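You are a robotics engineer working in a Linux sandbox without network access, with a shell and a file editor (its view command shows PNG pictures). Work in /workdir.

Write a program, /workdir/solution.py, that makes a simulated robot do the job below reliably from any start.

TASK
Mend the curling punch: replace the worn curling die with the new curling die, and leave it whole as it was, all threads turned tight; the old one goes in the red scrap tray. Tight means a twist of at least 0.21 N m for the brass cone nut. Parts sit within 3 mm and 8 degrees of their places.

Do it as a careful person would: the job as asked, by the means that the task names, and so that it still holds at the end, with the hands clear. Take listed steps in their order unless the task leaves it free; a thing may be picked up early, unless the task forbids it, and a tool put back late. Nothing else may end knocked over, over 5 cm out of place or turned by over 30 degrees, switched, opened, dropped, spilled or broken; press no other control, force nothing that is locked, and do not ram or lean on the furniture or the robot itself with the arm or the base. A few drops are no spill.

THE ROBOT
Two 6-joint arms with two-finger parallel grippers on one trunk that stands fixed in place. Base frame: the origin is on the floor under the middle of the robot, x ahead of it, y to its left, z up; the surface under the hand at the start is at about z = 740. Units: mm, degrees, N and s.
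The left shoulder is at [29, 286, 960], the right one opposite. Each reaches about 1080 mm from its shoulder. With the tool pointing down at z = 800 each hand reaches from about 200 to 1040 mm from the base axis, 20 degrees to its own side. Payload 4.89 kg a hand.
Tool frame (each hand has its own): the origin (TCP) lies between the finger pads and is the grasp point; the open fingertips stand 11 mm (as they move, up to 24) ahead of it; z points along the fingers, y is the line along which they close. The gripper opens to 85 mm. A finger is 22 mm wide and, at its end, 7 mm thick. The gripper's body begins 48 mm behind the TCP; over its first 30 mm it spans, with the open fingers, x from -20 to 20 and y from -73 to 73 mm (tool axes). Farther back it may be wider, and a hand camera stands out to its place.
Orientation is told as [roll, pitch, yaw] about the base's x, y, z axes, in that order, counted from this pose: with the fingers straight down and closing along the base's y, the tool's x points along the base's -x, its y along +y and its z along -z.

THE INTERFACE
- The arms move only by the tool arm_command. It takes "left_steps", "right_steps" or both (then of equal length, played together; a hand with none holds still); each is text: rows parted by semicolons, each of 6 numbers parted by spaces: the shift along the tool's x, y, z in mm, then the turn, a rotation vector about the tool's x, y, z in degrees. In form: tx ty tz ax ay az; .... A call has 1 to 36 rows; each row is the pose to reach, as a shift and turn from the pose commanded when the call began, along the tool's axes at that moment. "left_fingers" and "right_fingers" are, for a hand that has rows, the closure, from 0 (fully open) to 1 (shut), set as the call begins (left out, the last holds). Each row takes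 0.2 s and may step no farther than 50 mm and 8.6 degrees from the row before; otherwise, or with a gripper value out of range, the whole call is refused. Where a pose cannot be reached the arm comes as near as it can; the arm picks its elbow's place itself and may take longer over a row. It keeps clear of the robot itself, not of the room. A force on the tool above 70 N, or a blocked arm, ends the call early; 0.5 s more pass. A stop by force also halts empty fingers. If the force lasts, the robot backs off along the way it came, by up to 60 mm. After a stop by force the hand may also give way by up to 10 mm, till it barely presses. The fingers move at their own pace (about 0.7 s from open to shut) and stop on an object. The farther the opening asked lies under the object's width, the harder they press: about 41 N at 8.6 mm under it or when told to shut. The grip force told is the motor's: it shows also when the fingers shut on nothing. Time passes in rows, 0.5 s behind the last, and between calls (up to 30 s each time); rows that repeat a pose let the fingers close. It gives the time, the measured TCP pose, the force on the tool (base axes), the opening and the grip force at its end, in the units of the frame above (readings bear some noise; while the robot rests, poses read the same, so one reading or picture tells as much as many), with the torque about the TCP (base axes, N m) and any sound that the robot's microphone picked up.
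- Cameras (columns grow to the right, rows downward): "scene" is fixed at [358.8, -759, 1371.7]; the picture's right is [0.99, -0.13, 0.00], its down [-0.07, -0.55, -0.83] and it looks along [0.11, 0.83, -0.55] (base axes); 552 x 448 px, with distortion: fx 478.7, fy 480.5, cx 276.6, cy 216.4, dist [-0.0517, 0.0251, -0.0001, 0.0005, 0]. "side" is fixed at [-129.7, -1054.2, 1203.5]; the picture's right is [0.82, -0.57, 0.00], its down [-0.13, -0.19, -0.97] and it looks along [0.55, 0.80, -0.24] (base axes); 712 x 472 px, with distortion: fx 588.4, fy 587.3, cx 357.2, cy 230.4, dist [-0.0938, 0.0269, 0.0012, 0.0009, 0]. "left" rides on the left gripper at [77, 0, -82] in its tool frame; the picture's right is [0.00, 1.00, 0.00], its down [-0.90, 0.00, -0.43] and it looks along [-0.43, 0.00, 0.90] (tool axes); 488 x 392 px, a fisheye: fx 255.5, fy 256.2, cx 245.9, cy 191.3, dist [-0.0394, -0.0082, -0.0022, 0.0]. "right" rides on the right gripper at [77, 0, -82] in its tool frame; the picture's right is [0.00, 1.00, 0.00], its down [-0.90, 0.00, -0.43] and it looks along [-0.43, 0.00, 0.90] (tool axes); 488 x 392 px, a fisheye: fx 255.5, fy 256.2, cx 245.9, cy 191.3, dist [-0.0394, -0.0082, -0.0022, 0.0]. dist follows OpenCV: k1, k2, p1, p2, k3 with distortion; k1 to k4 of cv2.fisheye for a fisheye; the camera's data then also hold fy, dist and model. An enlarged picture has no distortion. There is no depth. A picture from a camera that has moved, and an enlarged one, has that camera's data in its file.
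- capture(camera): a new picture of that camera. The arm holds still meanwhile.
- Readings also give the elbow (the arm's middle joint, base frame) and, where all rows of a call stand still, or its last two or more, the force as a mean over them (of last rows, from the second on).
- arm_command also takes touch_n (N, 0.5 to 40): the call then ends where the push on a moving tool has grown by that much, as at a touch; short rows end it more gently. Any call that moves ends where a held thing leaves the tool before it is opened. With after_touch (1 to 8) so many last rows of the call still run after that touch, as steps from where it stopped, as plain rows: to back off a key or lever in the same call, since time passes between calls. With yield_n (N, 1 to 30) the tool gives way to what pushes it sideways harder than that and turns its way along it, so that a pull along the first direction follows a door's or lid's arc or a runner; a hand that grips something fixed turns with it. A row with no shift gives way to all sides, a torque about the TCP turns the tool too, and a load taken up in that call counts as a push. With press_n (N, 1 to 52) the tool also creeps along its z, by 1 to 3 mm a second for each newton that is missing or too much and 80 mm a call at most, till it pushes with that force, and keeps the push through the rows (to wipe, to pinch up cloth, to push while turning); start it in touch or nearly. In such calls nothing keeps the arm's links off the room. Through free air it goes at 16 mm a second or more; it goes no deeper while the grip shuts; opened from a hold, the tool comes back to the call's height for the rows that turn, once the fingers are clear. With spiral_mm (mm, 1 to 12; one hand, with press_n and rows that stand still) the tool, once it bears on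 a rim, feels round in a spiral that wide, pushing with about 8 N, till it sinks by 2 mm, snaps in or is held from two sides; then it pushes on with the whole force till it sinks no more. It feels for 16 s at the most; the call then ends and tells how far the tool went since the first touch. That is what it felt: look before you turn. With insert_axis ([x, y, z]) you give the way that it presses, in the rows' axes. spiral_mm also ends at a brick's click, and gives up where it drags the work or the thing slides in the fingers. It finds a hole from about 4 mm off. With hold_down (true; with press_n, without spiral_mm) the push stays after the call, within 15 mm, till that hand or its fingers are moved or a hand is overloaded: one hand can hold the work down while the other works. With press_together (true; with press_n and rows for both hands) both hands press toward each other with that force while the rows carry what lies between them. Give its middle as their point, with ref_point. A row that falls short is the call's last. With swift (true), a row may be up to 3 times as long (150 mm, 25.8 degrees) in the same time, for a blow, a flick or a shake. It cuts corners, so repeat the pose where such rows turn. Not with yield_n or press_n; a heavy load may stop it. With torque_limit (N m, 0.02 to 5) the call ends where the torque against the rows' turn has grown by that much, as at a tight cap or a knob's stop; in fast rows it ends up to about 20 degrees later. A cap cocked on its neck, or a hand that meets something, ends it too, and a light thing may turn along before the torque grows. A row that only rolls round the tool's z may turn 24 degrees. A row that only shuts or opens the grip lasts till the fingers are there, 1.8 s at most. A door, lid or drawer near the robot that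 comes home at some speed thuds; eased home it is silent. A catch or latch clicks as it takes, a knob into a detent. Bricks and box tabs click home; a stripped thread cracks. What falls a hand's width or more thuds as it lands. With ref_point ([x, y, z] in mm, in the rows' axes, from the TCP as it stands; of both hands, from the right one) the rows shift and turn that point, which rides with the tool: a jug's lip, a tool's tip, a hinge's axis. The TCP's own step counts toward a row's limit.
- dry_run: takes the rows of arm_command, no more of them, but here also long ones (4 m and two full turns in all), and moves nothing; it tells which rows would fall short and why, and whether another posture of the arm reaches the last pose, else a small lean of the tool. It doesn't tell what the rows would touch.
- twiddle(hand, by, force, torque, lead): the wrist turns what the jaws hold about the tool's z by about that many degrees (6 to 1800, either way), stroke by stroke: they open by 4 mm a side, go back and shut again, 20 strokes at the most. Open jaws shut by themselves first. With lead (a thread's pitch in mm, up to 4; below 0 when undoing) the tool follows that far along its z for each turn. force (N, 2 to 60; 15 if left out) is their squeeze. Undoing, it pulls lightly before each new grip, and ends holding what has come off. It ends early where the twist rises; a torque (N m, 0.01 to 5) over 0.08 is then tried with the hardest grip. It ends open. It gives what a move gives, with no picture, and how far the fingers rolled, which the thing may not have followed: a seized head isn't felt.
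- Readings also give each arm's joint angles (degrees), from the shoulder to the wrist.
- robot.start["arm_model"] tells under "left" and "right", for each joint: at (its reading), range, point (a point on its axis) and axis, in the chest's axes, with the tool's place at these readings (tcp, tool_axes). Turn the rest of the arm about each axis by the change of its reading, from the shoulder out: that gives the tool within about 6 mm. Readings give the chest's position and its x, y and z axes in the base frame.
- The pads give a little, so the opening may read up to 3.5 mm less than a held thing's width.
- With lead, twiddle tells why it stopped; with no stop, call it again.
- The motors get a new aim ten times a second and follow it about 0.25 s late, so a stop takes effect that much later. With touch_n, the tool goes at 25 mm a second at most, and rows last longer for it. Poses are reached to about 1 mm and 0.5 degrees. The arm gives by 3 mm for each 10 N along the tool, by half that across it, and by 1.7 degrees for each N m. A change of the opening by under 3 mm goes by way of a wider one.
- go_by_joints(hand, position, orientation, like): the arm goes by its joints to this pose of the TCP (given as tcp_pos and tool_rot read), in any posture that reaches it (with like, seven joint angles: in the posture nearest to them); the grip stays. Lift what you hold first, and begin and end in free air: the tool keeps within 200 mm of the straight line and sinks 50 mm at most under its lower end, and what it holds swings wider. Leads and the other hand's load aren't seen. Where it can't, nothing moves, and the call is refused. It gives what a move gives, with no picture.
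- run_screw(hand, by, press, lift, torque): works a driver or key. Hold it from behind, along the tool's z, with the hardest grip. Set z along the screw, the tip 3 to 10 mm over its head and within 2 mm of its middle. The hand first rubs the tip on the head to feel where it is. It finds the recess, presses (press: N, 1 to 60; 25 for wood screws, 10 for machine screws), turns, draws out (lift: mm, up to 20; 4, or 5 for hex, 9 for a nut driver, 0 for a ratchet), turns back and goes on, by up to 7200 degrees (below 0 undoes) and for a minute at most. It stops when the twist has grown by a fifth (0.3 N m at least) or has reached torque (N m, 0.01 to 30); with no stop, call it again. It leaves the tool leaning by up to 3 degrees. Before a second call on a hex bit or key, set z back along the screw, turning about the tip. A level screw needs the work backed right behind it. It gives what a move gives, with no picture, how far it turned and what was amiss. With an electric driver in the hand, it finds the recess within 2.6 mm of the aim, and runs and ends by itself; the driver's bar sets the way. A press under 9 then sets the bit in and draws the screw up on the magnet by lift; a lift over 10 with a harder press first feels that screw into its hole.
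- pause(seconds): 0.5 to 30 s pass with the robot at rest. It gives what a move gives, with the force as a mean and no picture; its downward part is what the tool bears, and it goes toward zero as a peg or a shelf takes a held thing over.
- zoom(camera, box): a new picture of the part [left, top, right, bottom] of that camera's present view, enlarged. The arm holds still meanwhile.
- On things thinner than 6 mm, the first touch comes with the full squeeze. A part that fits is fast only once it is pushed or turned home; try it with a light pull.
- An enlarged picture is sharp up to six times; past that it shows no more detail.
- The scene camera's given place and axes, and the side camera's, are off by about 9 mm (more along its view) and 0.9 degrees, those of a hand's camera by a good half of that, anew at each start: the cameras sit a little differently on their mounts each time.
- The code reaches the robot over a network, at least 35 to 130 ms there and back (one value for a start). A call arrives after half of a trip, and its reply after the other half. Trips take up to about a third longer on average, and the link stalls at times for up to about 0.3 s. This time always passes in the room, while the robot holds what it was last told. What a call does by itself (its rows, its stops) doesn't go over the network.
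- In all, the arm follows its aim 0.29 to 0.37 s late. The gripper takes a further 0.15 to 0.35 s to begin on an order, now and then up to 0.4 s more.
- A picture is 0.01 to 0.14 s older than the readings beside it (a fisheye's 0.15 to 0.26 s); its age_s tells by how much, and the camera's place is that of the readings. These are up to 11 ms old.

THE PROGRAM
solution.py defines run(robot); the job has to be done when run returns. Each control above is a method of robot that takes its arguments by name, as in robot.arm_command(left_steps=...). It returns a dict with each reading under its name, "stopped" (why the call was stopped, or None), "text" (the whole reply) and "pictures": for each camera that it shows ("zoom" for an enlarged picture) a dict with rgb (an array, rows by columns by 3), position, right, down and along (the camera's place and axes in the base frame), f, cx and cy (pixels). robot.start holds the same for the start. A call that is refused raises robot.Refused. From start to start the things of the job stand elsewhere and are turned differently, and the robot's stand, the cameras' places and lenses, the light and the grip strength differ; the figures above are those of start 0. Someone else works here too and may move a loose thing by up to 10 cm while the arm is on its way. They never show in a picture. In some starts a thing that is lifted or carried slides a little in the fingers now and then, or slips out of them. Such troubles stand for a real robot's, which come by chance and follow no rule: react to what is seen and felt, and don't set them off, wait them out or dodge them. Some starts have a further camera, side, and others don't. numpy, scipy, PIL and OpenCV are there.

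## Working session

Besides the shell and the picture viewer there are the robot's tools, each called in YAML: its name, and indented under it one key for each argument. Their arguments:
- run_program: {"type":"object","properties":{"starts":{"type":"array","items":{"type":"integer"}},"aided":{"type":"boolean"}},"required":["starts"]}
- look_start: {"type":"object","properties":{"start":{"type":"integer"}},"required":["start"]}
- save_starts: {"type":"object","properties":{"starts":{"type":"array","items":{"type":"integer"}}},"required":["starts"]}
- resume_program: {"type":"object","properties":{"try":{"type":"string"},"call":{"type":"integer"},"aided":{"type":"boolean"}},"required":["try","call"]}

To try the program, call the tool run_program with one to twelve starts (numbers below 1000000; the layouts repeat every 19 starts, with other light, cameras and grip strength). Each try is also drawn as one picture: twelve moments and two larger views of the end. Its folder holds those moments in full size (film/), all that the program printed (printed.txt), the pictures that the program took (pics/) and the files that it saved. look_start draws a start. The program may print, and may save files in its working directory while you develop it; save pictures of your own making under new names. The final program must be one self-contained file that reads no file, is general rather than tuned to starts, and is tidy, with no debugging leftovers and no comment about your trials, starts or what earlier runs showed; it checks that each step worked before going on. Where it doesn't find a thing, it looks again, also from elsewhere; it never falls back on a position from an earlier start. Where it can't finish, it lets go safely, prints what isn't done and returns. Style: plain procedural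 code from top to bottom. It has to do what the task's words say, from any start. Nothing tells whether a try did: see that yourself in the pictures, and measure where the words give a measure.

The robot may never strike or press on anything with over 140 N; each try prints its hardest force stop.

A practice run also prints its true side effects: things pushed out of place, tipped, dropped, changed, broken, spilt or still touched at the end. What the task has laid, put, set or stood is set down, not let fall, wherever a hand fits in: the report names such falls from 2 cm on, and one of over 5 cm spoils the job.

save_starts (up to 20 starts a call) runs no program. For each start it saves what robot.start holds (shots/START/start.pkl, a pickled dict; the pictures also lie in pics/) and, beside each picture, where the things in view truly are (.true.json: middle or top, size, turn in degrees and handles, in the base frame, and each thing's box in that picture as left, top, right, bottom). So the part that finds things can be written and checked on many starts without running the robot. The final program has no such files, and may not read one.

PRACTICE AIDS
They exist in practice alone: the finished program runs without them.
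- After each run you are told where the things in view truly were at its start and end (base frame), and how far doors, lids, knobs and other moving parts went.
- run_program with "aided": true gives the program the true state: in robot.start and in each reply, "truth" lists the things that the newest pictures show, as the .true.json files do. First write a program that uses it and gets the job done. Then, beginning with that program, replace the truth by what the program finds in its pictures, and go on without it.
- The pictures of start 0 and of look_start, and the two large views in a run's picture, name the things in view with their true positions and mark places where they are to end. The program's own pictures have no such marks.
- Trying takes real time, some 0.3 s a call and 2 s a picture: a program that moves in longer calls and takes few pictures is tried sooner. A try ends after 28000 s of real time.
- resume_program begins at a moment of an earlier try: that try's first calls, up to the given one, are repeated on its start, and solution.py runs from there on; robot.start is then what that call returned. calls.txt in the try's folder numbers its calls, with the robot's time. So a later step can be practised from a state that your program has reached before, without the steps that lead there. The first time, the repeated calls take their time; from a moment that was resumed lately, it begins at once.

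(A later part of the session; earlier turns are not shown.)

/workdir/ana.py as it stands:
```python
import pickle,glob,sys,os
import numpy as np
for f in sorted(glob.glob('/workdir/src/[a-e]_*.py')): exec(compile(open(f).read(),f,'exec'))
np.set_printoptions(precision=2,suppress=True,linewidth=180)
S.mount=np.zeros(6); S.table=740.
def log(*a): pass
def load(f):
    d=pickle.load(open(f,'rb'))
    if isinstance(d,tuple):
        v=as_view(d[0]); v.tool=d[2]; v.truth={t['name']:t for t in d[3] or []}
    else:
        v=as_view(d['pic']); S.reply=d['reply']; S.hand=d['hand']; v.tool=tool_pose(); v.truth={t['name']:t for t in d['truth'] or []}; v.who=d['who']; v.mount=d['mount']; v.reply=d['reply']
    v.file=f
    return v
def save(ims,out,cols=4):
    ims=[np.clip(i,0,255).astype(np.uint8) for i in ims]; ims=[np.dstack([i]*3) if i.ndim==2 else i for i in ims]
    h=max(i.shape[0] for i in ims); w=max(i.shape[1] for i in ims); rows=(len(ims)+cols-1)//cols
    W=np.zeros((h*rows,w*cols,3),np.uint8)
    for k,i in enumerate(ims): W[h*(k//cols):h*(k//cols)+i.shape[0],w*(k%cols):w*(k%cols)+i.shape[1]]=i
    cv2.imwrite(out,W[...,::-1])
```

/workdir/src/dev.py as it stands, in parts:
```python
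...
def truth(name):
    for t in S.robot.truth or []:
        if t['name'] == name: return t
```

```bash
cd /workdir; cat > t5.py <<'E'
from ana import *
for pat in ('runs/003_start7/z_*.pkl','runs/012_start13/v*.pkl','runs/012_start10/v*.pkl'):
    print(pat)
    for f in sorted(glob.glob(pat))[:9]:
        v=load(f); p,R=v.tool
        print(p,'tool',R.T@(v.position-p),'world',v.position-p-R@[77,0,-82],'rot',Rotation.from_matrix(R.T@v.axes).as_euler('zyx',degrees=True))
E
python3 t5.py
```

```text
runs/003_start7/z_*.pkl
[ 383.5   10.2 1058.5] tool [ 78.16   0.24 -81.64] world [-1.16  0.24 -0.37] rot [ 89.95 -25.42  -0.03]
[385.8   8.7 920.5] tool [ 77.9   0.  -81.7] world [-0.9  0.  -0.3] rot [ 89.98 -25.46  -0.09]
[385.3  10.6 920.6] tool [ 77.57  -0.81 -81.83] world [-0.99  0.09 -0.17] rot [ 89.95 -25.38  -0.02]
[384.8  10.  920.8] tool [ 76.4   -1.12 -81.73] world [-1.27  0.03 -0.26] rot [ 89.99 -25.41   0.05]
[385.   10.2 919.7] tool [ 77.34   0.99 -81.44] world [-1.03  0.21 -0.57] rot [ 89.99 -25.58  -0.04]
[385.1  10.2 919.7] tool [ 76.46   0.96 -81.5 ] world [-1.1  -0.02 -0.5 ] rot [ 90.02 -25.6    0.03]
[384.9  10.1 920.3] tool [ 78.    -0.21 -81.8 ] world [-1.   -0.21 -0.2 ] rot [ 90.02 -25.51  -0.06]
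[385.3   9.8 865.3] tool [ 77.96  -0.09 -81.74] world [-0.96 -0.08 -0.27] rot [ 89.99 -25.43  -0.06]
[385.1  10.1 867.9] tool [ 76.2    1.16 -81.83] world [-1.36  0.37 -0.16] rot [ 90.   -25.61   0.01]
runs/012_start13/v*.pkl
[ 385.1    9.1 1130. ] tool [ 75.9   -0.87 -81.8 ] world [ 1.1  -0.87 -0.2 ] rot [ 90.14 -25.52   0.11]
[ 385.1    9.1 1130. ] tool [ 75.9   -0.87 -81.8 ] world [ 1.1  -0.87 -0.2 ] rot [ 90.14 -25.52   0.11]
[ 384.7   10.1 1000.6] tool [ 75.54   0.3  -81.56] world [ 1.36 -0.62 -0.43] rot [ 90.07 -25.54   0.09]
[374.5  -3.4 917.6] tool [ 75.24   0.12 -81.37] world [ 1.61 -0.77 -0.56] rot [ 90.11 -25.6    0.02]
[395.4  23.5 916.4] tool [ 75.58   0.22 -81.54] world [ 1.17 -0.8  -0.51] rot [ 90.14 -25.51   0.1 ]
[385.4  10.3 914.9] tool [ 76.75  -1.37 -81.33] world [ 1.25 -0.62 -0.67] rot [ 90.08 -25.5    0.08]
[385.3   9.8 915.1] tool [ 76.85   1.49 -81.24] world [ 1.11 -1.01 -0.77] rot [ 90.07 -25.52   0.05]
[385.    9.5 904.7] tool [ 75.46  -0.2  -81.56] world [ 1.12 -1.08 -0.43] rot [ 90.09 -25.49  -0.  ]
[261.5  23.6 969.3] tool [ 75.7   -0.78 -81.9 ] world [ 1.3  -0.78 -0.1 ] rot [ 90.04 -25.56   0.06]
runs/012_start10/v*.pkl
[ 384.8  -89.1 1130.2] tool [ 76.56   0.65 -81.64] world [ 0.44  0.65 -0.36] rot [ 90.12 -25.5    0.02]
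[ 384.8  -89.1 1130.2] tool [ 76.56   0.65 -81.64] world [ 0.44  0.65 -0.36] rot [ 90.11 -25.5    0.02]
[385.6 -90.6 999.5] tool [ 76.45   0.5  -81.6 ] world [ 0.25  0.7  -0.4 ] rot [ 90.03 -25.56   0.  ]
[ 394.  -105.3  916.6] tool [ 76.43   0.61 -81.39] world [ 0.13  0.96 -0.37] rot [ 90.02 -25.55   0.03]
[377.  -75.2 916.9] tool [ 76.64   0.34 -81.98] world [ 0.17  0.44 -0.14] rot [ 90.07 -25.53   0.03]
[384.7 -90.3 915.7] tool [ 76.49  -0.26 -81.63] world [-0.01  0.57 -0.37] rot [ 90.07 -25.44   0.06]
[384.5 -90.  915.1] tool [ 77.54   0.4  -81.36] world [ 0.1   0.67 -0.63] rot [ 90.07 -25.55  -0.02]
[385.4 -90.6 905.7] tool [ 76.58   0.69 -81.7 ] world [ 0.05  0.81 -0.3 ] rot [ 90.09 -25.47   0.1 ]
[351.   67.3 969.3] tool [ 76.74   0.5  -81.57] world [ 0.26  0.5  -0.43] rot [ 90.1  -25.52   0.07]
```

```bash
cd /workdir; ls; cat src/a_motion.py; cat src/b_vision.py
```

```text
ana.py
base.py
lst.py
mont.py
pics
runs
shots
solution.py
src
start0
t1.py
t2.py
t3.py
t4.py
t5.py
"""Mend the curling punch: nut, cone and worn die off; new die, cone and nut on.

One hand does the work and its camera does the measuring. Lengths are in mm, angles in degrees.
"""
from types import SimpleNamespace

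import cv2
import numpy as np
from scipy import ndimage
from scipy.optimize import least_squares
from scipy.spatial.transform import Rotation

UP = np.array([0.0, 0.0, 1.0])
FINGERS_DOWN = np.diag([-1.0, 1.0, -1.0])
FULL_OPENING = 85.4
S = SimpleNamespace()


class Trouble(Exception):
    """A step cannot be finished."""


class Lost(Exception):
    """The held part has left the fingers."""


# ---------------------------------------------------------------- moving the hand

def turned(vector):
    return Rotation.from_rotvec(vector, degrees=True).as_matrix()


def turn_between(first, second):
    return Rotation.from_matrix(second @ first.T).as_rotvec(degrees=True)


def wrapped(angle, period=360.0):
    return (angle + period / 2) % period - period / 2


def reading(name):
    return np.array(S.reply[S.hand + "_" + name], float)


def tool_pose():
    axes = Rotation.from_euler("xyz", reading("tool_rot"), degrees=True).as_matrix()
    return reading("tcp_pos"), axes @ FINGERS_DOWN


def take_hand(hand):
    """Make this the hand that all moves refer to."""
    S.hand = hand
    S.aim, S.axes = tool_pose()
    S.yaw, S.doubt = reading("tool_rot")[2], 1.0


def middle_yaw(place):
    """The yaw at which the last joint is about in the middle of its range over this place."""
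    base, shoulder = np.array(S.robot.start["arm_model"][S.hand]["point"][:2])[:, :2]
    reach = np.asarray(place)[:2] - base
    sideways = np.arcsin(min(1.0, np.linalg.norm(shoulder - base) / np.linalg.norm(reach)))
    return np.degrees(np.arctan2(reach[1], reach[0]) + (sideways if S.hand == "left" else -sideways))


def send(rows, opening=None, **options):
    options[S.hand + "_steps"] = "; ".join(" ".join("%.3f" % v for v in row) for row in rows)
    if opening is not None:
        options[S.hand + "_fingers"] = float(np.clip(1 - opening / FULL_OPENING, 0, 1))
    S.reply = S.robot.arm_command(**options)
    return S.reply["stopped"]


def trust_reading(noise):
    """Rows count from the commanded pose, which is not told: refine its estimate in free air."""
    place, axes = tool_pose()
    gain = S.doubt / (S.doubt + noise)
    S.aim = S.aim + gain * (place - S.aim)
    S.axes = turned(gain * turn_between(S.axes, axes)) @ S.axes
    S.doubt = S.doubt * (1 - gain) + 0.002


def move(place, yaw=None, lean=(0, 0, 0), opening=None, step=35.0, touch=None):
    """Go straight to a pose. With touch, go evenly and tell whether something was met."""
    place = np.array(place, float)
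    yaw = S.yaw if yaw is None else yaw
    start, start_axes, start_yaw = S.aim, S.axes, S.yaw
    spin = (yaw - start_yaw) * UP
    rest = turn_between(turned(spin) @ start_axes, turned(lean) @ turned(yaw * UP) @ FINGERS_DOWN)
    way = np.linalg.norm(place - start)
    count = max(way / step, (abs(spin[2]) + np.linalg.norm(rest)) / 8.2, 1.0)
    if touch:
        shares = np.linspace(0, 1, int(np.ceil(count)) + 1)[1:]
    else:
        pace = np.r_[0.5, np.ones(int(np.ceil(max(count - 1.2, 0)))), 0.5, 0.2]
        shares = np.cumsum(pace) / pace.sum()
    per_call = 20 if abs(spin[2]) > 160 else 36
    for first in range(0, len(shares), per_call):
        poses = [(start + t * (place - start), turned(t * rest) @ turned(t * spin) @ start_axes)
                 for t in shares[first:first + per_call]]
        rows = [np.r_[S.axes.T @ (p - S.aim), S.axes.T @ turn_between(S.axes, a)] for p, a in poses]
        stopped = send(rows, opening, **({"touch_n": touch} if touch else {}))
        S.aim, S.axes = poses[-1]
        S.yaw = start_yaw + spin[2] * shares[first:first + per_call][-1]
        if stopped and "as was asked" in stopped:
            line = (place - start) / max(way, 1e-6)
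            S.aim = start + line * (line @ (reading("tcp_pos") - start))
            return True
        if stopped or np.linalg.norm(reading("tcp_pos") - S.aim) > 12:
            S.aim, S.axes = tool_pose()
            S.yaw += wrapped(reading("tool_rot")[2] - S.yaw)
            S.doubt = 1.0
            raise Trouble("a move was cut short (%s)" % (stopped or "out of reach"))
    if not touch:
        trust_reading(1.0)
    return False


def set_opening(width):
    send([np.zeros(6)], width)
    return float(reading("grip_width"))


# ---------------------------------------------------------------- cameras

def as_view(picture, own=True):
    """A picture with its camera; own marks the working hand's camera, whose mount is calibrated."""
    return SimpleNamespace(
        rgb=np.asarray(picture["rgb"]), own=own, position=np.array(picture["position"], float),
        axes=np.array([picture[k] for k in ("right", "down", "along")], float).T,
        focal=np.array([picture["f"], picture.get("fy", picture["f"])]),
        centre=np.array([picture["cx"], picture["cy"]]),
        model=picture.get("model"), dist=picture.get("dist"))


def camera_pose(view, mount=None):
    mount = S.mount if mount is None else mount
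    if not view.own:
        return view.position, view.axes
    return view.position + view.axes @ mount[:3], view.axes @ turned(mount[3:])


def project(view, points, mount=None):
    position, axes = camera_pose(view, mount)
    local = (np.asarray(points, float) - position) @ axes
    flat = local[..., :2] / np.maximum(local[..., 2:], 1e-3)
    radius = np.maximum(np.linalg.norm(flat, axis=-1, keepdims=True), 1e-9)
    if view.model == "fisheye":
        angle = np.arctan(radius)
        flat = flat / radius * angle * (1 + sum(k * angle ** (2 * i + 2) for i, k in enumerate(view.dist)))
    elif view.model:
        square = np.minimum(radius, 1.0) ** 2
        flat = flat * (1 + view.dist[0] * square + view.dist[1] * square ** 2)
    return flat * view.focal + view.centre


def hand_camera():
    """The working hand's wide view as it would be taken now, without a new picture."""
    view = as_view(S.robot.start["pictures"][S.hand])
    first_axes = Rotation.from_euler("xyz", S.robot.start[S.hand + "_tool_rot"], degrees=True).as_matrix()
    place, axes = tool_pose()
    carry = axes @ (first_axes @ FINGERS_DOWN).T
    view.position = place + carry @ (view.position - S.robot.start[S.hand + "_tcp_pos"])
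    view.axes = carry @ view.axes
    return view


def settle():
    """Pictures lag behind the readings, so rest before taking one."""
    if S.reply is not S.rested:
        S.reply = S.rested = S.robot.pause(seconds=0.5)


def wide_view():
    settle()
    return as_view(S.robot.capture(camera=S.hand)["pictures"][S.hand])


def close_view(point, radius):
    """An enlarged picture of what lies within radius of the point."""
    settle()
    camera = hand_camera()
    size = np.array(camera.rgb.shape[1::-1])
    half = np.clip(radius * camera.focal[0] / np.linalg.norm(point - camera.position), 30, 150)
    middle = np.clip(project(camera, point), half, size - half)
    box = [int(v) for v in np.r_[middle - half, middle + half]]
    return as_view(S.robot.zoom(camera=S.hand, box=box)["pictures"]["zoom"])


# ---------------------------------------------------------------- colours and edges

def sample(image, pixels):
    """Image values at these pixels; zero outside the picture."""
    pixels = np.asarray(pixels, np.float32)
    values = cv2.remap(image, pixels.reshape(-1, pixels.shape[-2], 2), None, cv2.INTER_LINEAR)
    return values.reshape(pixels.shape[:-1] + image.shape[2:])


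def grid(centre, half, pitch):
    steps = np.arange(-half, half + pitch / 2, pitch)
    x, y = np.meshgrid(steps, steps, indexing="ij")
    return np.stack([x, y, np.zeros_like(x)], -1) + centre


def band(values, low, high, soft):
    return np.clip(np.minimum(values - low, high - values) / soft + 0.5, 0, 1)


def colours(view):
    """How much each pixel looks like each material, with the bench's green as the reference."""
    if not hasattr(view, "colours"):
        logs = np.log(cv2.GaussianBlur(view.rgb.astype(np.float32), (0, 0), 0.7) + 4)
        red, blue, light = logs[..., 0] - logs[..., 1], logs[..., 2] - logs[..., 1], logs[..., 1]
        bench = (red < -0.1) & (red > -0.4) & (blue < -0.02) & (blue > -0.35) & (light > 3.7)
        if bench.mean() > 0.02:
            red, blue = red - np.median(red[bench]) - 0.2, blue - np.median(blue[bench]) - 0.165
        light = light - (np.median(light[bench]) if bench.mean() > 0.02 else 4.6)
        view.colours = {
            "green": band(red, -0.42, -0.1, 0.04) * band(blue, -0.38, -0.04, 0.04) * band(light, -1.1, 0.6, 0.2),
            "steel": band(red, -0.1, 0.1, 0.05) * band(blue, -0.09, 0.16, 0.05) * band(light, -0.5, 9, 0.3),
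            "cream": band(red, -0.07, 0.2, 0.05) * band(blue, -0.42, -0.1, 0.06) * band(light, -0.35, 9, 0.3),
            "brass": band(red, -0.02, 0.4, 0.05) * band(blue, -3, -0.3, 0.12) * band(light, -0.5, 9, 0.3),
            "brown": band(red, 0.17, 0.85, 0.12) * band(blue, -0.55, -0.03, 0.1) * band(light, -3, -0.15, 0.3),
            "red": band(red, 0.7, 9, 0.2) * band(blue, -0.3, 0.3, 0.1) * band(light + red, -0.7, 9, 0.3)}
    return view.colours


def slopes(view, blur):
    """The colour gradients along the picture's columns and rows."""
    image = cv2.GaussianBlur(np.sqrt(view.rgb.astype(np.float32) + 4), (0, 0), blur)
    return [cv2.Sobel(image, cv2.CV_32F, *way, scale=blur / 8) for way in ((1, 0), (0, 1))]


def pixels_per_mm(view, point):
    return view.focal[0] / np.linalg.norm(point - view.position)


def circle(radius, height, count=40):
    """Edges are rows of a point and the way the edge runs there."""
    angles = np.linspace(0, 2 * np.pi, count, endpoint=False)
    cos, sin, one = np.cos(angles), np.sin(angles), np.ones(count)
    return np.stack([np.c_[radius * cos, radius * sin, height * one], np.c_[-sin, cos, 0 * one]], 1)


def polygon(sides, across, height, angle, cover=0.75, count=7):
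    """The middles of a regular polygon's sides; angle points at a corner."""
    outward = np.radians(angle + (np.arange(sides) + 0.5) * 360 / sides)
    along = np.linspace(-1, 1, count) * cover * across / 2 * np.tan(np.pi / sides)
    return np.array([[[across / 2 * np.cos(a) - t * np.sin(a), across / 2 * np.sin(a) + t * np.cos(a), height],
                      [-np.sin(a), np.cos(a), 0]] for a in outward for t in along])


def placed(edges, centre, axes=np.eye(3)):
    return edges @ axes.T + [centre, np.zeros(3)]


def normals(view, edges):
    way = project(view, edges[:, 0] + edges[:, 1]) - project(view, edges[:, 0] - edges[:, 1])
    return way[:, ::-1] * [1, -1] / np.linalg.norm(way, axis=1, keepdims=True)


def edge_field(view, blur):
    """Each pixel's edge direction as a doubled angle, of length near 1 on a clear edge."""
    fields = view.__dict__.setdefault("fields", {})
    blur = max(round(blur, 1), 0.7)
    if blur not in fields:
        across, down = slopes(view, blur)
        xx, yy, xy = (across ** 2).sum(-1), (down ** 2).sum(-1), (across * down).sum(-1)
        fields[blur] = np.dstack([xx - yy, 2 * xy]) / (xx + yy + 0.04)[..., None]
    return fields[blur]


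def agreement(view, edges, shifts, blur_mm=0.25):
    """How well the picture's edges run along these edges (up to 1), for each shift of them."""
    field = edge_field(view, blur_mm * pixels_per_mm(view, edges[:, 0].mean(0)))
    normal = normals(view, edges)
    wanted = np.c_[normal[:, 0] ** 2 - normal[:, 1] ** 2, 2 * normal[:, 0] * normal[:, 1]]
    seen = sample(field, project(view, edges[:, 0] + np.reshape(shifts, (-1, 1, 3))))
    return (seen * wanted).sum(-1).mean(-1)


def best_shift(view, edges, reach):
    shift = np.zeros(3)
    for half, pitch, blur in ((reach, 0.8, 0.5), (1.0, 0.25, 0.25)):
        shifts = grid(shift, half, pitch).reshape(-1, 3)
        scores = agreement(view, edges, shifts, blur)
        shift = shifts[scores.argmax()]
    return shift, scores.max()


def nearest_edges(view, edges, reach):
    """Where the picture's edges lie beside these: pixels, their normals, and weights per pixel."""
    scale = pixels_per_mm(view, edges[:, 0].mean(0))
    normal, steps = normals(view, edges), np.linspace(-reach, reach, 41) * scale
    pixels = project(view, edges[:, 0])[:, None] + steps[:, None] * normal[:, None]
    across, down = (sample(s, pixels) for s in slopes(view, max(0.8, 0.12 * scale)))
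    strength = np.linalg.norm(across * normal[:, None, :1] + down * normal[:, None, 1:], axis=-1)
    peak = (strength == ndimage.maximum_filter1d(strength, 3, axis=1))
    peak[:, [0, -1]] = False
    strength = strength * peak * np.exp(-0.7 * (steps / steps[-1]) ** 2)
    best = strength.max(1)
    return pixels[np.arange(len(edges)), strength.argmax(1)], normal, best / (best + 0.15) / scale


def fit_edges(view, shape, values, spread, reaches=(0.9, 0.5)):
    """Adjust values, each expected within its spread, till shape(values) lies on the picture's edges."""
    first = values = np.array(values, float)
    for reach in reaches:
        pixels, normal, weight = nearest_edges(view, shape(values), reach)

        def misfit(trial):
            off = ((project(view, shape(trial)[:, 0]) - pixels) * normal).sum(1) * weight / 0.15
            return np.r_[off / np.sqrt(np.sqrt(1 + off ** 2)), (trial - first) / spread]

        values = first + least_squares(lambda change: misfit(first + change), values - first, max_nfev=15).x
    return values
```

```bash
cd /workdir; cat src/dev.py src/collect.py ana.py t4.py t3.py; ls runs
```

```text
# ---- development harness
import pickle as _pk, time as _tm, builtins as _bi, sys as _sys
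class _Proxy:
    def __init__(s, robot):
        s._r = robot; s.start = robot.start; s.Refused = robot.Refused; s.truth = robot.start.get('truth'); s.n = 0
        s.f = open('log.txt', 'w'); s.t0 = _tm.time()
    def __getattr__(s, name):
        def call(**kw):
            r = getattr(s._r, name)(**kw); s.n += 1
            fr = _sys._getframe(1); names = []
            while fr and len(names) < 6:
                if fr.f_code.co_name not in ('send', 'call', 'run', '<module>', '<listcomp>') and not fr.f_code.co_name.startswith('_'): names.append(fr.f_code.co_name)
                fr = fr.f_back
            h = getattr(S, 'hand', 'left')
            if r.get('truth') and r.get('pictures'): s.truth = r['truth']
            who = '<'.join(names[:4])
            if name in ('zoom', 'capture'):
                pic = list(r['pictures'].values())[0]
                _pk.dump(dict(pic=pic, who=names, reply={k: v for k, v in S.reply.items() if k not in ('pictures', 'truth')}, truth=r.get('truth'), hand=h, mount=getattr(S, 'mount', None)), open('v%03d.pkl' % s.n, 'wb'))
                tr = ' | '.join('%s %d %d %d y%d t%d' % (t['name'][:5], *t['centre'], t['yaw'], t['tilt']) for t in r.get('truth') or [] if ('cone' in t['name'] or 'die' in t['name']))
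                s.f.write('#%d %s %s %s\n' % (s.n, name, who, tr))
            elif name != 'pause':
                extra = [l for l in r['text'].split('\n') if not l.startswith(('left_', 'right_', 'chest', 'clock', 'left joints', 'right joints'))]
                s.f.write('#%d %s t=%s p=%s r=%s F=%s T=%s w=%s g=%s %s\n' % (s.n, who, r.get('clock'), r.get(h + '_tcp_pos'), r.get(h + '_tool_rot'), r.get(h + '_ft_force'), r.get(h + '_ft_torque'), r.get(h + '_grip_width'), r.get(h + '_gripper_force'), ' '.join(extra)[:260]))
            s.f.flush()
            return r
        return call
def log(*a):
    np.set_printoptions(precision=2, suppress=True, linewidth=200)
    _bi.print('   >>', *a, file=S.robot.f, flush=True)
def truth(name):
    for t in S.robot.truth or []:
        if t['name'] == name: return t
def run(robot):
    S.robot = _Proxy(robot); S.reply = robot.start; S.mount = np.zeros(6); S.rested = None
    nut = np.array(truth('brass cone nut')['centre']) + [0, 0, 9]
    die = np.array(truth('new curling die')['centre']) + [0, 0, 8]
    hand = 'left' if nut[1] > -30 else 'right'
    take_hand('right' if hand == 'left' else 'left')
    move([450, -520 if hand == 'left' else 520, 1130], 0)
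    take_hand(hand)
    mid = middle_yaw(nut)
    move(nut + [0, 0, 260], 0)
    wide_view(); close_view(nut - [0, 0, 40], 60)
    for yaw, d, lean in ((0, 130, 0), (0, 50, 20), (0, 50, -20), (90, 45, 0), (-90, 45, 0), (0, 35, 0)):
        l = turned(mid * UP) @ [lean, 0, 0]
        move(nut + turned(l) @ [0, 0, d], mid + yaw, l)
        close_view(nut - [0, 0, 20], 45)
    move(nut + [0, 0, 100], 0); move([*die[:2], 970], 0)
    wide_view(); close_view(die, 45)
    print(_tm.time() - S.robot.t0, _tm.ctime())
import pickle,glob,sys,os
import numpy as np
for f in sorted(glob.glob('/workdir/src/[a-e]_*.py')): exec(compile(open(f).read(),f,'exec'))
np.set_printoptions(precision=2,suppress=True,linewidth=180)
S.mount=np.zeros(6); S.table=740.
def log(*a): pass
def load(f):
    d=pickle.load(open(f,'rb'))
    if isinstance(d,tuple):
        v=as_view(d[0]); v.tool=d[2]; v.truth={t['name']:t for t in d[3] or []}
    else:
        v=as_view(d['pic']); S.reply=d['reply']; S.hand=d['hand']; v.tool=tool_pose(); v.truth={t['name']:t for t in d['truth'] or []}; v.who=d['who']; v.mount=d['mount']; v.reply=d['reply']
    v.file=f
    return v
def save(ims,out,cols=4):
    ims=[np.clip(i,0,255).astype(np.uint8) for i in ims]; ims=[np.dstack([i]*3) if i.ndim==2 else i for i in ims]
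    h=max(i.shape[0] for i in ims); w=max(i.shape[1] for i in ims); rows=(len(ims)+cols-1)//cols
    W=np.zeros((h*rows,w*cols,3),np.uint8)
    for k,i in enumerate(ims): W[h*(k//cols):h*(k//cols)+i.shape[0],w*(k%cols):w*(k%cols)+i.shape[1]]=i
    cv2.imwrite(out,W[...,::-1])
from ana import *
def find_stud(view,guess,reach):
    pts=grid(guess,reach+11,0.25)
    uv=project(view,pts)
    logs=np.log(sample(view.rgb.astype(np.float32),uv)+4)
    yellow=np.clip((logs[...,1]-logs[...,2]-0.12)/0.15,0,1)*band(logs[...,0]-logs[...,1],-0.05,0.45,0.1)
    r=np.linalg.norm(grid(np.zeros(3),10,0.25),axis=-1)
    mean=lambda m:cv2.filter2D(yellow,-1,(m/m.sum()).astype(np.float32))
    sc=mean((r>4)&(r<10))-mean(r<2.6)
    i=np.unravel_index(sc.argmax(),sc.shape)
    c=pts[i]
    sh,a=best_shift(view,placed(circle(3,0),c),0.8)
    c=c+sh
    x=fit_edges(view,lambda x:placed(circle(x[2],0),c+[x[0],x[1],0]),[0,0,3],np.array([1,1,.3]))
    return c+[x[0],x[1],0],x[2],sc[i],a
def calib(V,c,fixz=False):
    S.mount=np.zeros(6)
    for it in range(2):
        st=[find_stud(v,c,15) for v in V]
        U=[project(v,s[0]) for v,s in zip(V,st)]
        def res(x): return np.r_[np.concatenate([(project(v,x[6:],x[:6])-u)/pixels_per_mm(v,c)/0.1 for v,u in zip(V,U)]),x[:3]/4,x[3:6]/0.5,(x[8]-868)/(0.01 if fixz else 5)]
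        r=least_squares(res,np.r_[S.mount,c]); S.mount=r.x[:6]; c=r.x[6:]
    print('mount',S.mount,'stud',c,'res %.2f'%(np.abs(r.fun[:-7]).max()*0.1),'r',np.array([s[1] for s in st]),np.array([s[2] for s in st]).min(),np.array([s[3] for s in st]).min())
    return c
if __name__=='__main__':
  for s in (4,10,11,13):
    V=[load(f) for f in sorted(glob.glob(f'runs/012_start{s}/v*.pkl'))]
    c=np.array(V[1].truth['brass cone nut']['centre'])+[0,0,7]; print(c)
    calib(V[1:8],c)
  V=[load(f) for f in sorted(glob.glob('runs/003_start7/z_*.pkl'))[:8]]
  calib(V,np.array([385,10,868.]),True)
from ana import *
import json
def starts():
    for d in sorted(glob.glob('shots/*'),key=lambda s:int(s.split('/')[1])):
        st=pickle.load(open(d+'/start.pkl','rb')); T={}
        for f in glob.glob(d+'/pics/*.true.json'):
            for t in json.load(open(f))['things']: T[t['name']]=t
        yield int(d.split('/')[1]),st,T
if __name__=='__main__':
  ims=[]
  for s,st,T in starts():
    c=np.array(T['nylon pilot cone']['centre']); row=''
    for cam in ('scene','left','right'):
        v=as_view(st['pictures'][cam],False); u=project(v,c-[0,0,20])
        k=v.focal[0]/np.linalg.norm(c-v.position)*80
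        M=np.array([[k/50,0,u[0]-k],[0,k/50,u[1]-k]])
        ims.append(cv2.warpAffine(v.rgb,M,(100,100),flags=cv2.INTER_CUBIC|cv2.WARP_INVERSE_MAP))
        hsv=cv2.cvtColor(v.rgb,cv2.COLOR_RGB2HSV); g=(hsv[...,0]>35)&(hsv[...,0]<85)&(hsv[...,1]>40)&(hsv[...,2]>40)
        m=np.median(v.rgb[g],0); row+=' %s %.2f %.2f %3d'%(cam,m[0]/m[1],m[2]/m[1],m[1])
    print(s,row)
  save([cv2.resize(i,None,fx=1.4,fy=1.4) for i in ims],'pics/m.png',12)
002_start7
003_start7
004_start7
005_start7
006_start7
007_start7
008_start7
009_start7
010_start7
011_start7
012_start10
012_start11
012_start13
012_start4
```

```bash
cd /workdir; cat t5.py; ls runs/012_start4 runs/007_start7 runs/008_start7 | head -120; python3 -c "
from ana import *
import glob
ims=[]
for s in (4,10,11,13):
    fs=sorted(glob.glob(f'runs/012_start{s}/v*.pkl'))
    ims.append(load(fs[0]).rgb); ims.append(load(fs[-2]).rgb)
save(ims,'pics/m.png',4)
v=load(fs[0]); print(v.truth.keys()); print(v.truth['brass cone nut']); print(v.truth['worn curling die'])
"
```

```text
from ana import *
for pat in ('runs/003_start7/z_*.pkl','runs/012_start13/v*.pkl','runs/012_start10/v*.pkl'):
    print(pat)
    for f in sorted(glob.glob(pat))[:9]:
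        v=load(f); p,R=v.tool
        print(p,'tool',R.T@(v.position-p),'world',v.position-p-R@[77,0,-82],'rot',Rotation.from_matrix(R.T@v.axes).as_euler('zyx',degrees=True))
runs/007_start7:
calls.txt
cone_015.pkl
conehand_021.pkl
conehand_024.pkl
conetable_031.pkl
film
film.png
new_062.pkl
nut_011.pkl
nuthand_004.pkl
pics
printed.txt
solution.py
spindle_056.pkl
spindle_058.pkl
tray_047.pkl
tray_053.pkl
worn_035.pkl
wornhand_041.pkl
wornhand_044.pkl

runs/008_start7:
calls.txt
conehand_039.pkl
film
film.png
newhand_011.pkl
newhand_015.pkl
newhand_022.pkl
newon_026.pkl
nuthand_054.pkl
pics
printed.txt
solution.py

runs/012_start4:
calls.txt
film
film.png
log.txt
pics
printed.txt
solution.py
v004.pkl
v005.pkl
v008.pkl
v011.pkl
v014.pkl
v017.pkl
v021.pkl
v024.pkl
v028.pkl
v029.pkl
dict_keys(['new curling die', 'nylon pilot cone', 'brass cone nut', 'worn curling die', 'red scrap tray', 'five-cup stack', 'curling punch leaflet'])
{'name': 'brass cone nut', 'centre': [385.0, 10.0, 861.0], 'size': [31.0, 31.0, 18.0], 'yaw': -90.0, 'tilt': 0, 'foot_top_z': [852.0, 870.0]}
{'name': 'worn curling die', 'centre': [385.0, 10.0, 810.0], 'size': [58.0, 58.0, 16.0], 'yaw': -90.0, 'tilt': 0, 'foot_top_z': [802.0, 818.0]}
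```

View /workdir/pics/m.png

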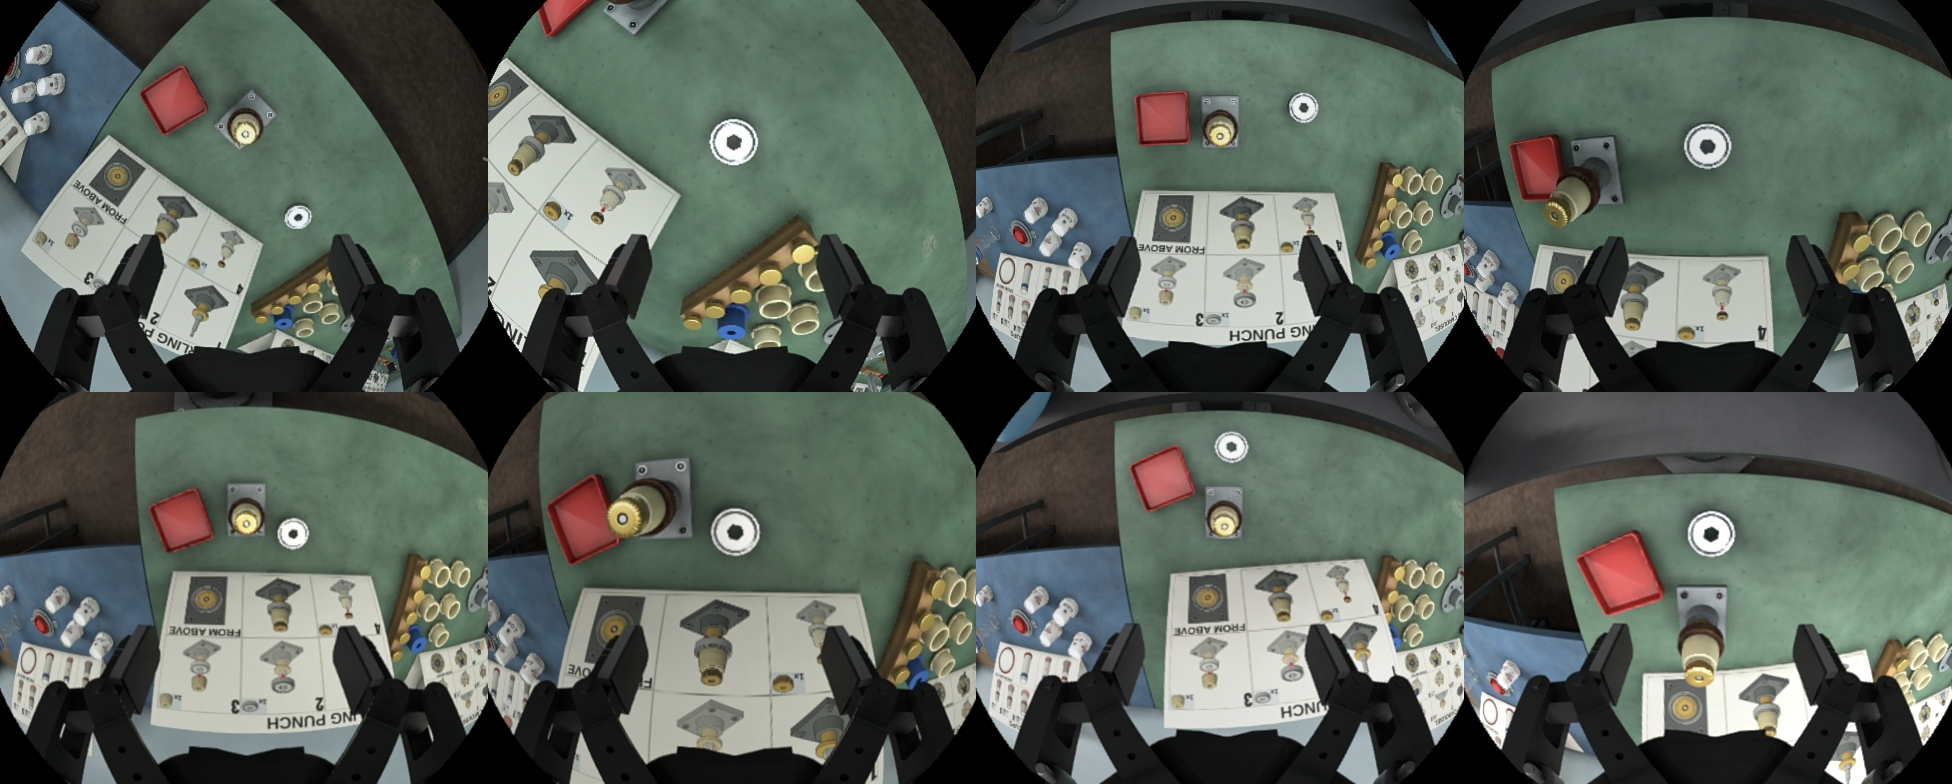

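View /workdir/start0/pics/000_scene.png

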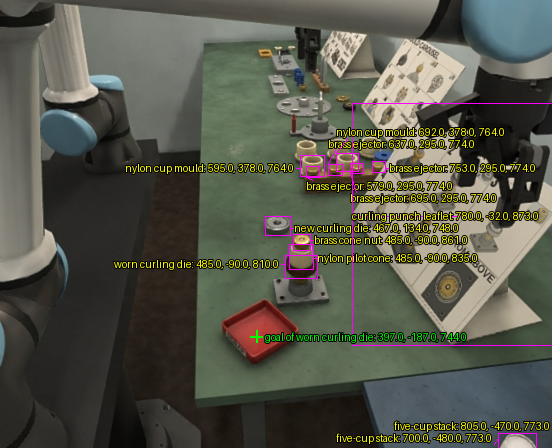

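```bash
cd /workdir; python3 -c "
from ana import *
import glob
ims=[]
for f in sorted(glob.glob('runs/007_start7/*.pkl'),key=lambda s:s[-7:])+sorted(glob.glob('runs/008_start7/*.pkl'),key=lambda s:s[-7:]):
    v=load(f); i=cv2.resize(v.rgb,(380,380*v.rgb.shape[0]//v.rgb.shape[1])); cv2.putText(i,f.split('/')[-1],(5,15),0,0.5,(255,255,0),1); ims.append(i); print(f,v.rgb.shape,v.tool[0],v.focal)
save(ims,'pics/m.png',5)
"
```

```text
runs/007_start7/nuthand_004.pkl (488, 488, 3) [384.9   8.9 938.5] [612.6 612.6]
runs/007_start7/nut_011.pkl (488, 488, 3) [401.  108.5 838.5] [847.5 847.5]
runs/007_start7/cone_015.pkl (488, 488, 3) [384.6  12.  930.7] [835.1 835.1]
runs/007_start7/conehand_021.pkl (488, 488, 3) [384.9   9.8 844.6] [431.4 431.4]
runs/007_start7/conehand_024.pkl (488, 488, 3) [385.4   9.5 909.8] [463.2 463.2]
runs/007_start7/conetable_031.pkl (488, 488, 3) [298.5  59.3 848.3] [875.2 875.2]
runs/007_start7/worn_035.pkl (488, 488, 3) [386.8  10.4 929.9] [708.9 708.9]
runs/007_start7/wornhand_041.pkl (488, 488, 3) [384.9   9.7 824.4] [310.7 310.7]
runs/007_start7/wornhand_044.pkl (488, 488, 3) [383.    9.7 897.4] [379.9 379.9]
runs/007_start7/tray_047.pkl (488, 488, 3) [ 353.5 -112.8  901. ] [444.7 444.7]
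runs/007_start7/tray_053.pkl (488, 488, 3) [ 352.6 -111.9  928.9] [692.2 692.2]
runs/007_start7/spindle_056.pkl (488, 488, 3) [384.2   9.4 930.8] [817.8 817.8]
runs/007_start7/spindle_058.pkl (488, 488, 3) [384.2   9.4 930.8] [1820.5 1820.5]
runs/007_start7/new_062.pkl (488, 488, 3) [331.8 181.1 828.7] [925. 925.]
runs/008_start7/newhand_011.pkl (488, 488, 3) [331.3 179.2 905.1] [446. 446.]
runs/008_start7/newhand_015.pkl (488, 488, 3) [384.8  10.1 904.9] [447.3 447.3]
runs/008_start7/newhand_022.pkl (488, 488, 3) [385.2   9.7 824.5] [444.7 444.7]
runs/008_start7/newon_026.pkl (488, 488, 3) [383.4   9.  929.3] [811.2 811.2]
runs/008_start7/conehand_039.pkl (488, 488, 3) [384.7   9.8 874.4] [598. 598.]
runs/008_start7/nuthand_054.pkl (488, 488, 3) [385.4  10.6 902. ] [565.7 565.7]
```

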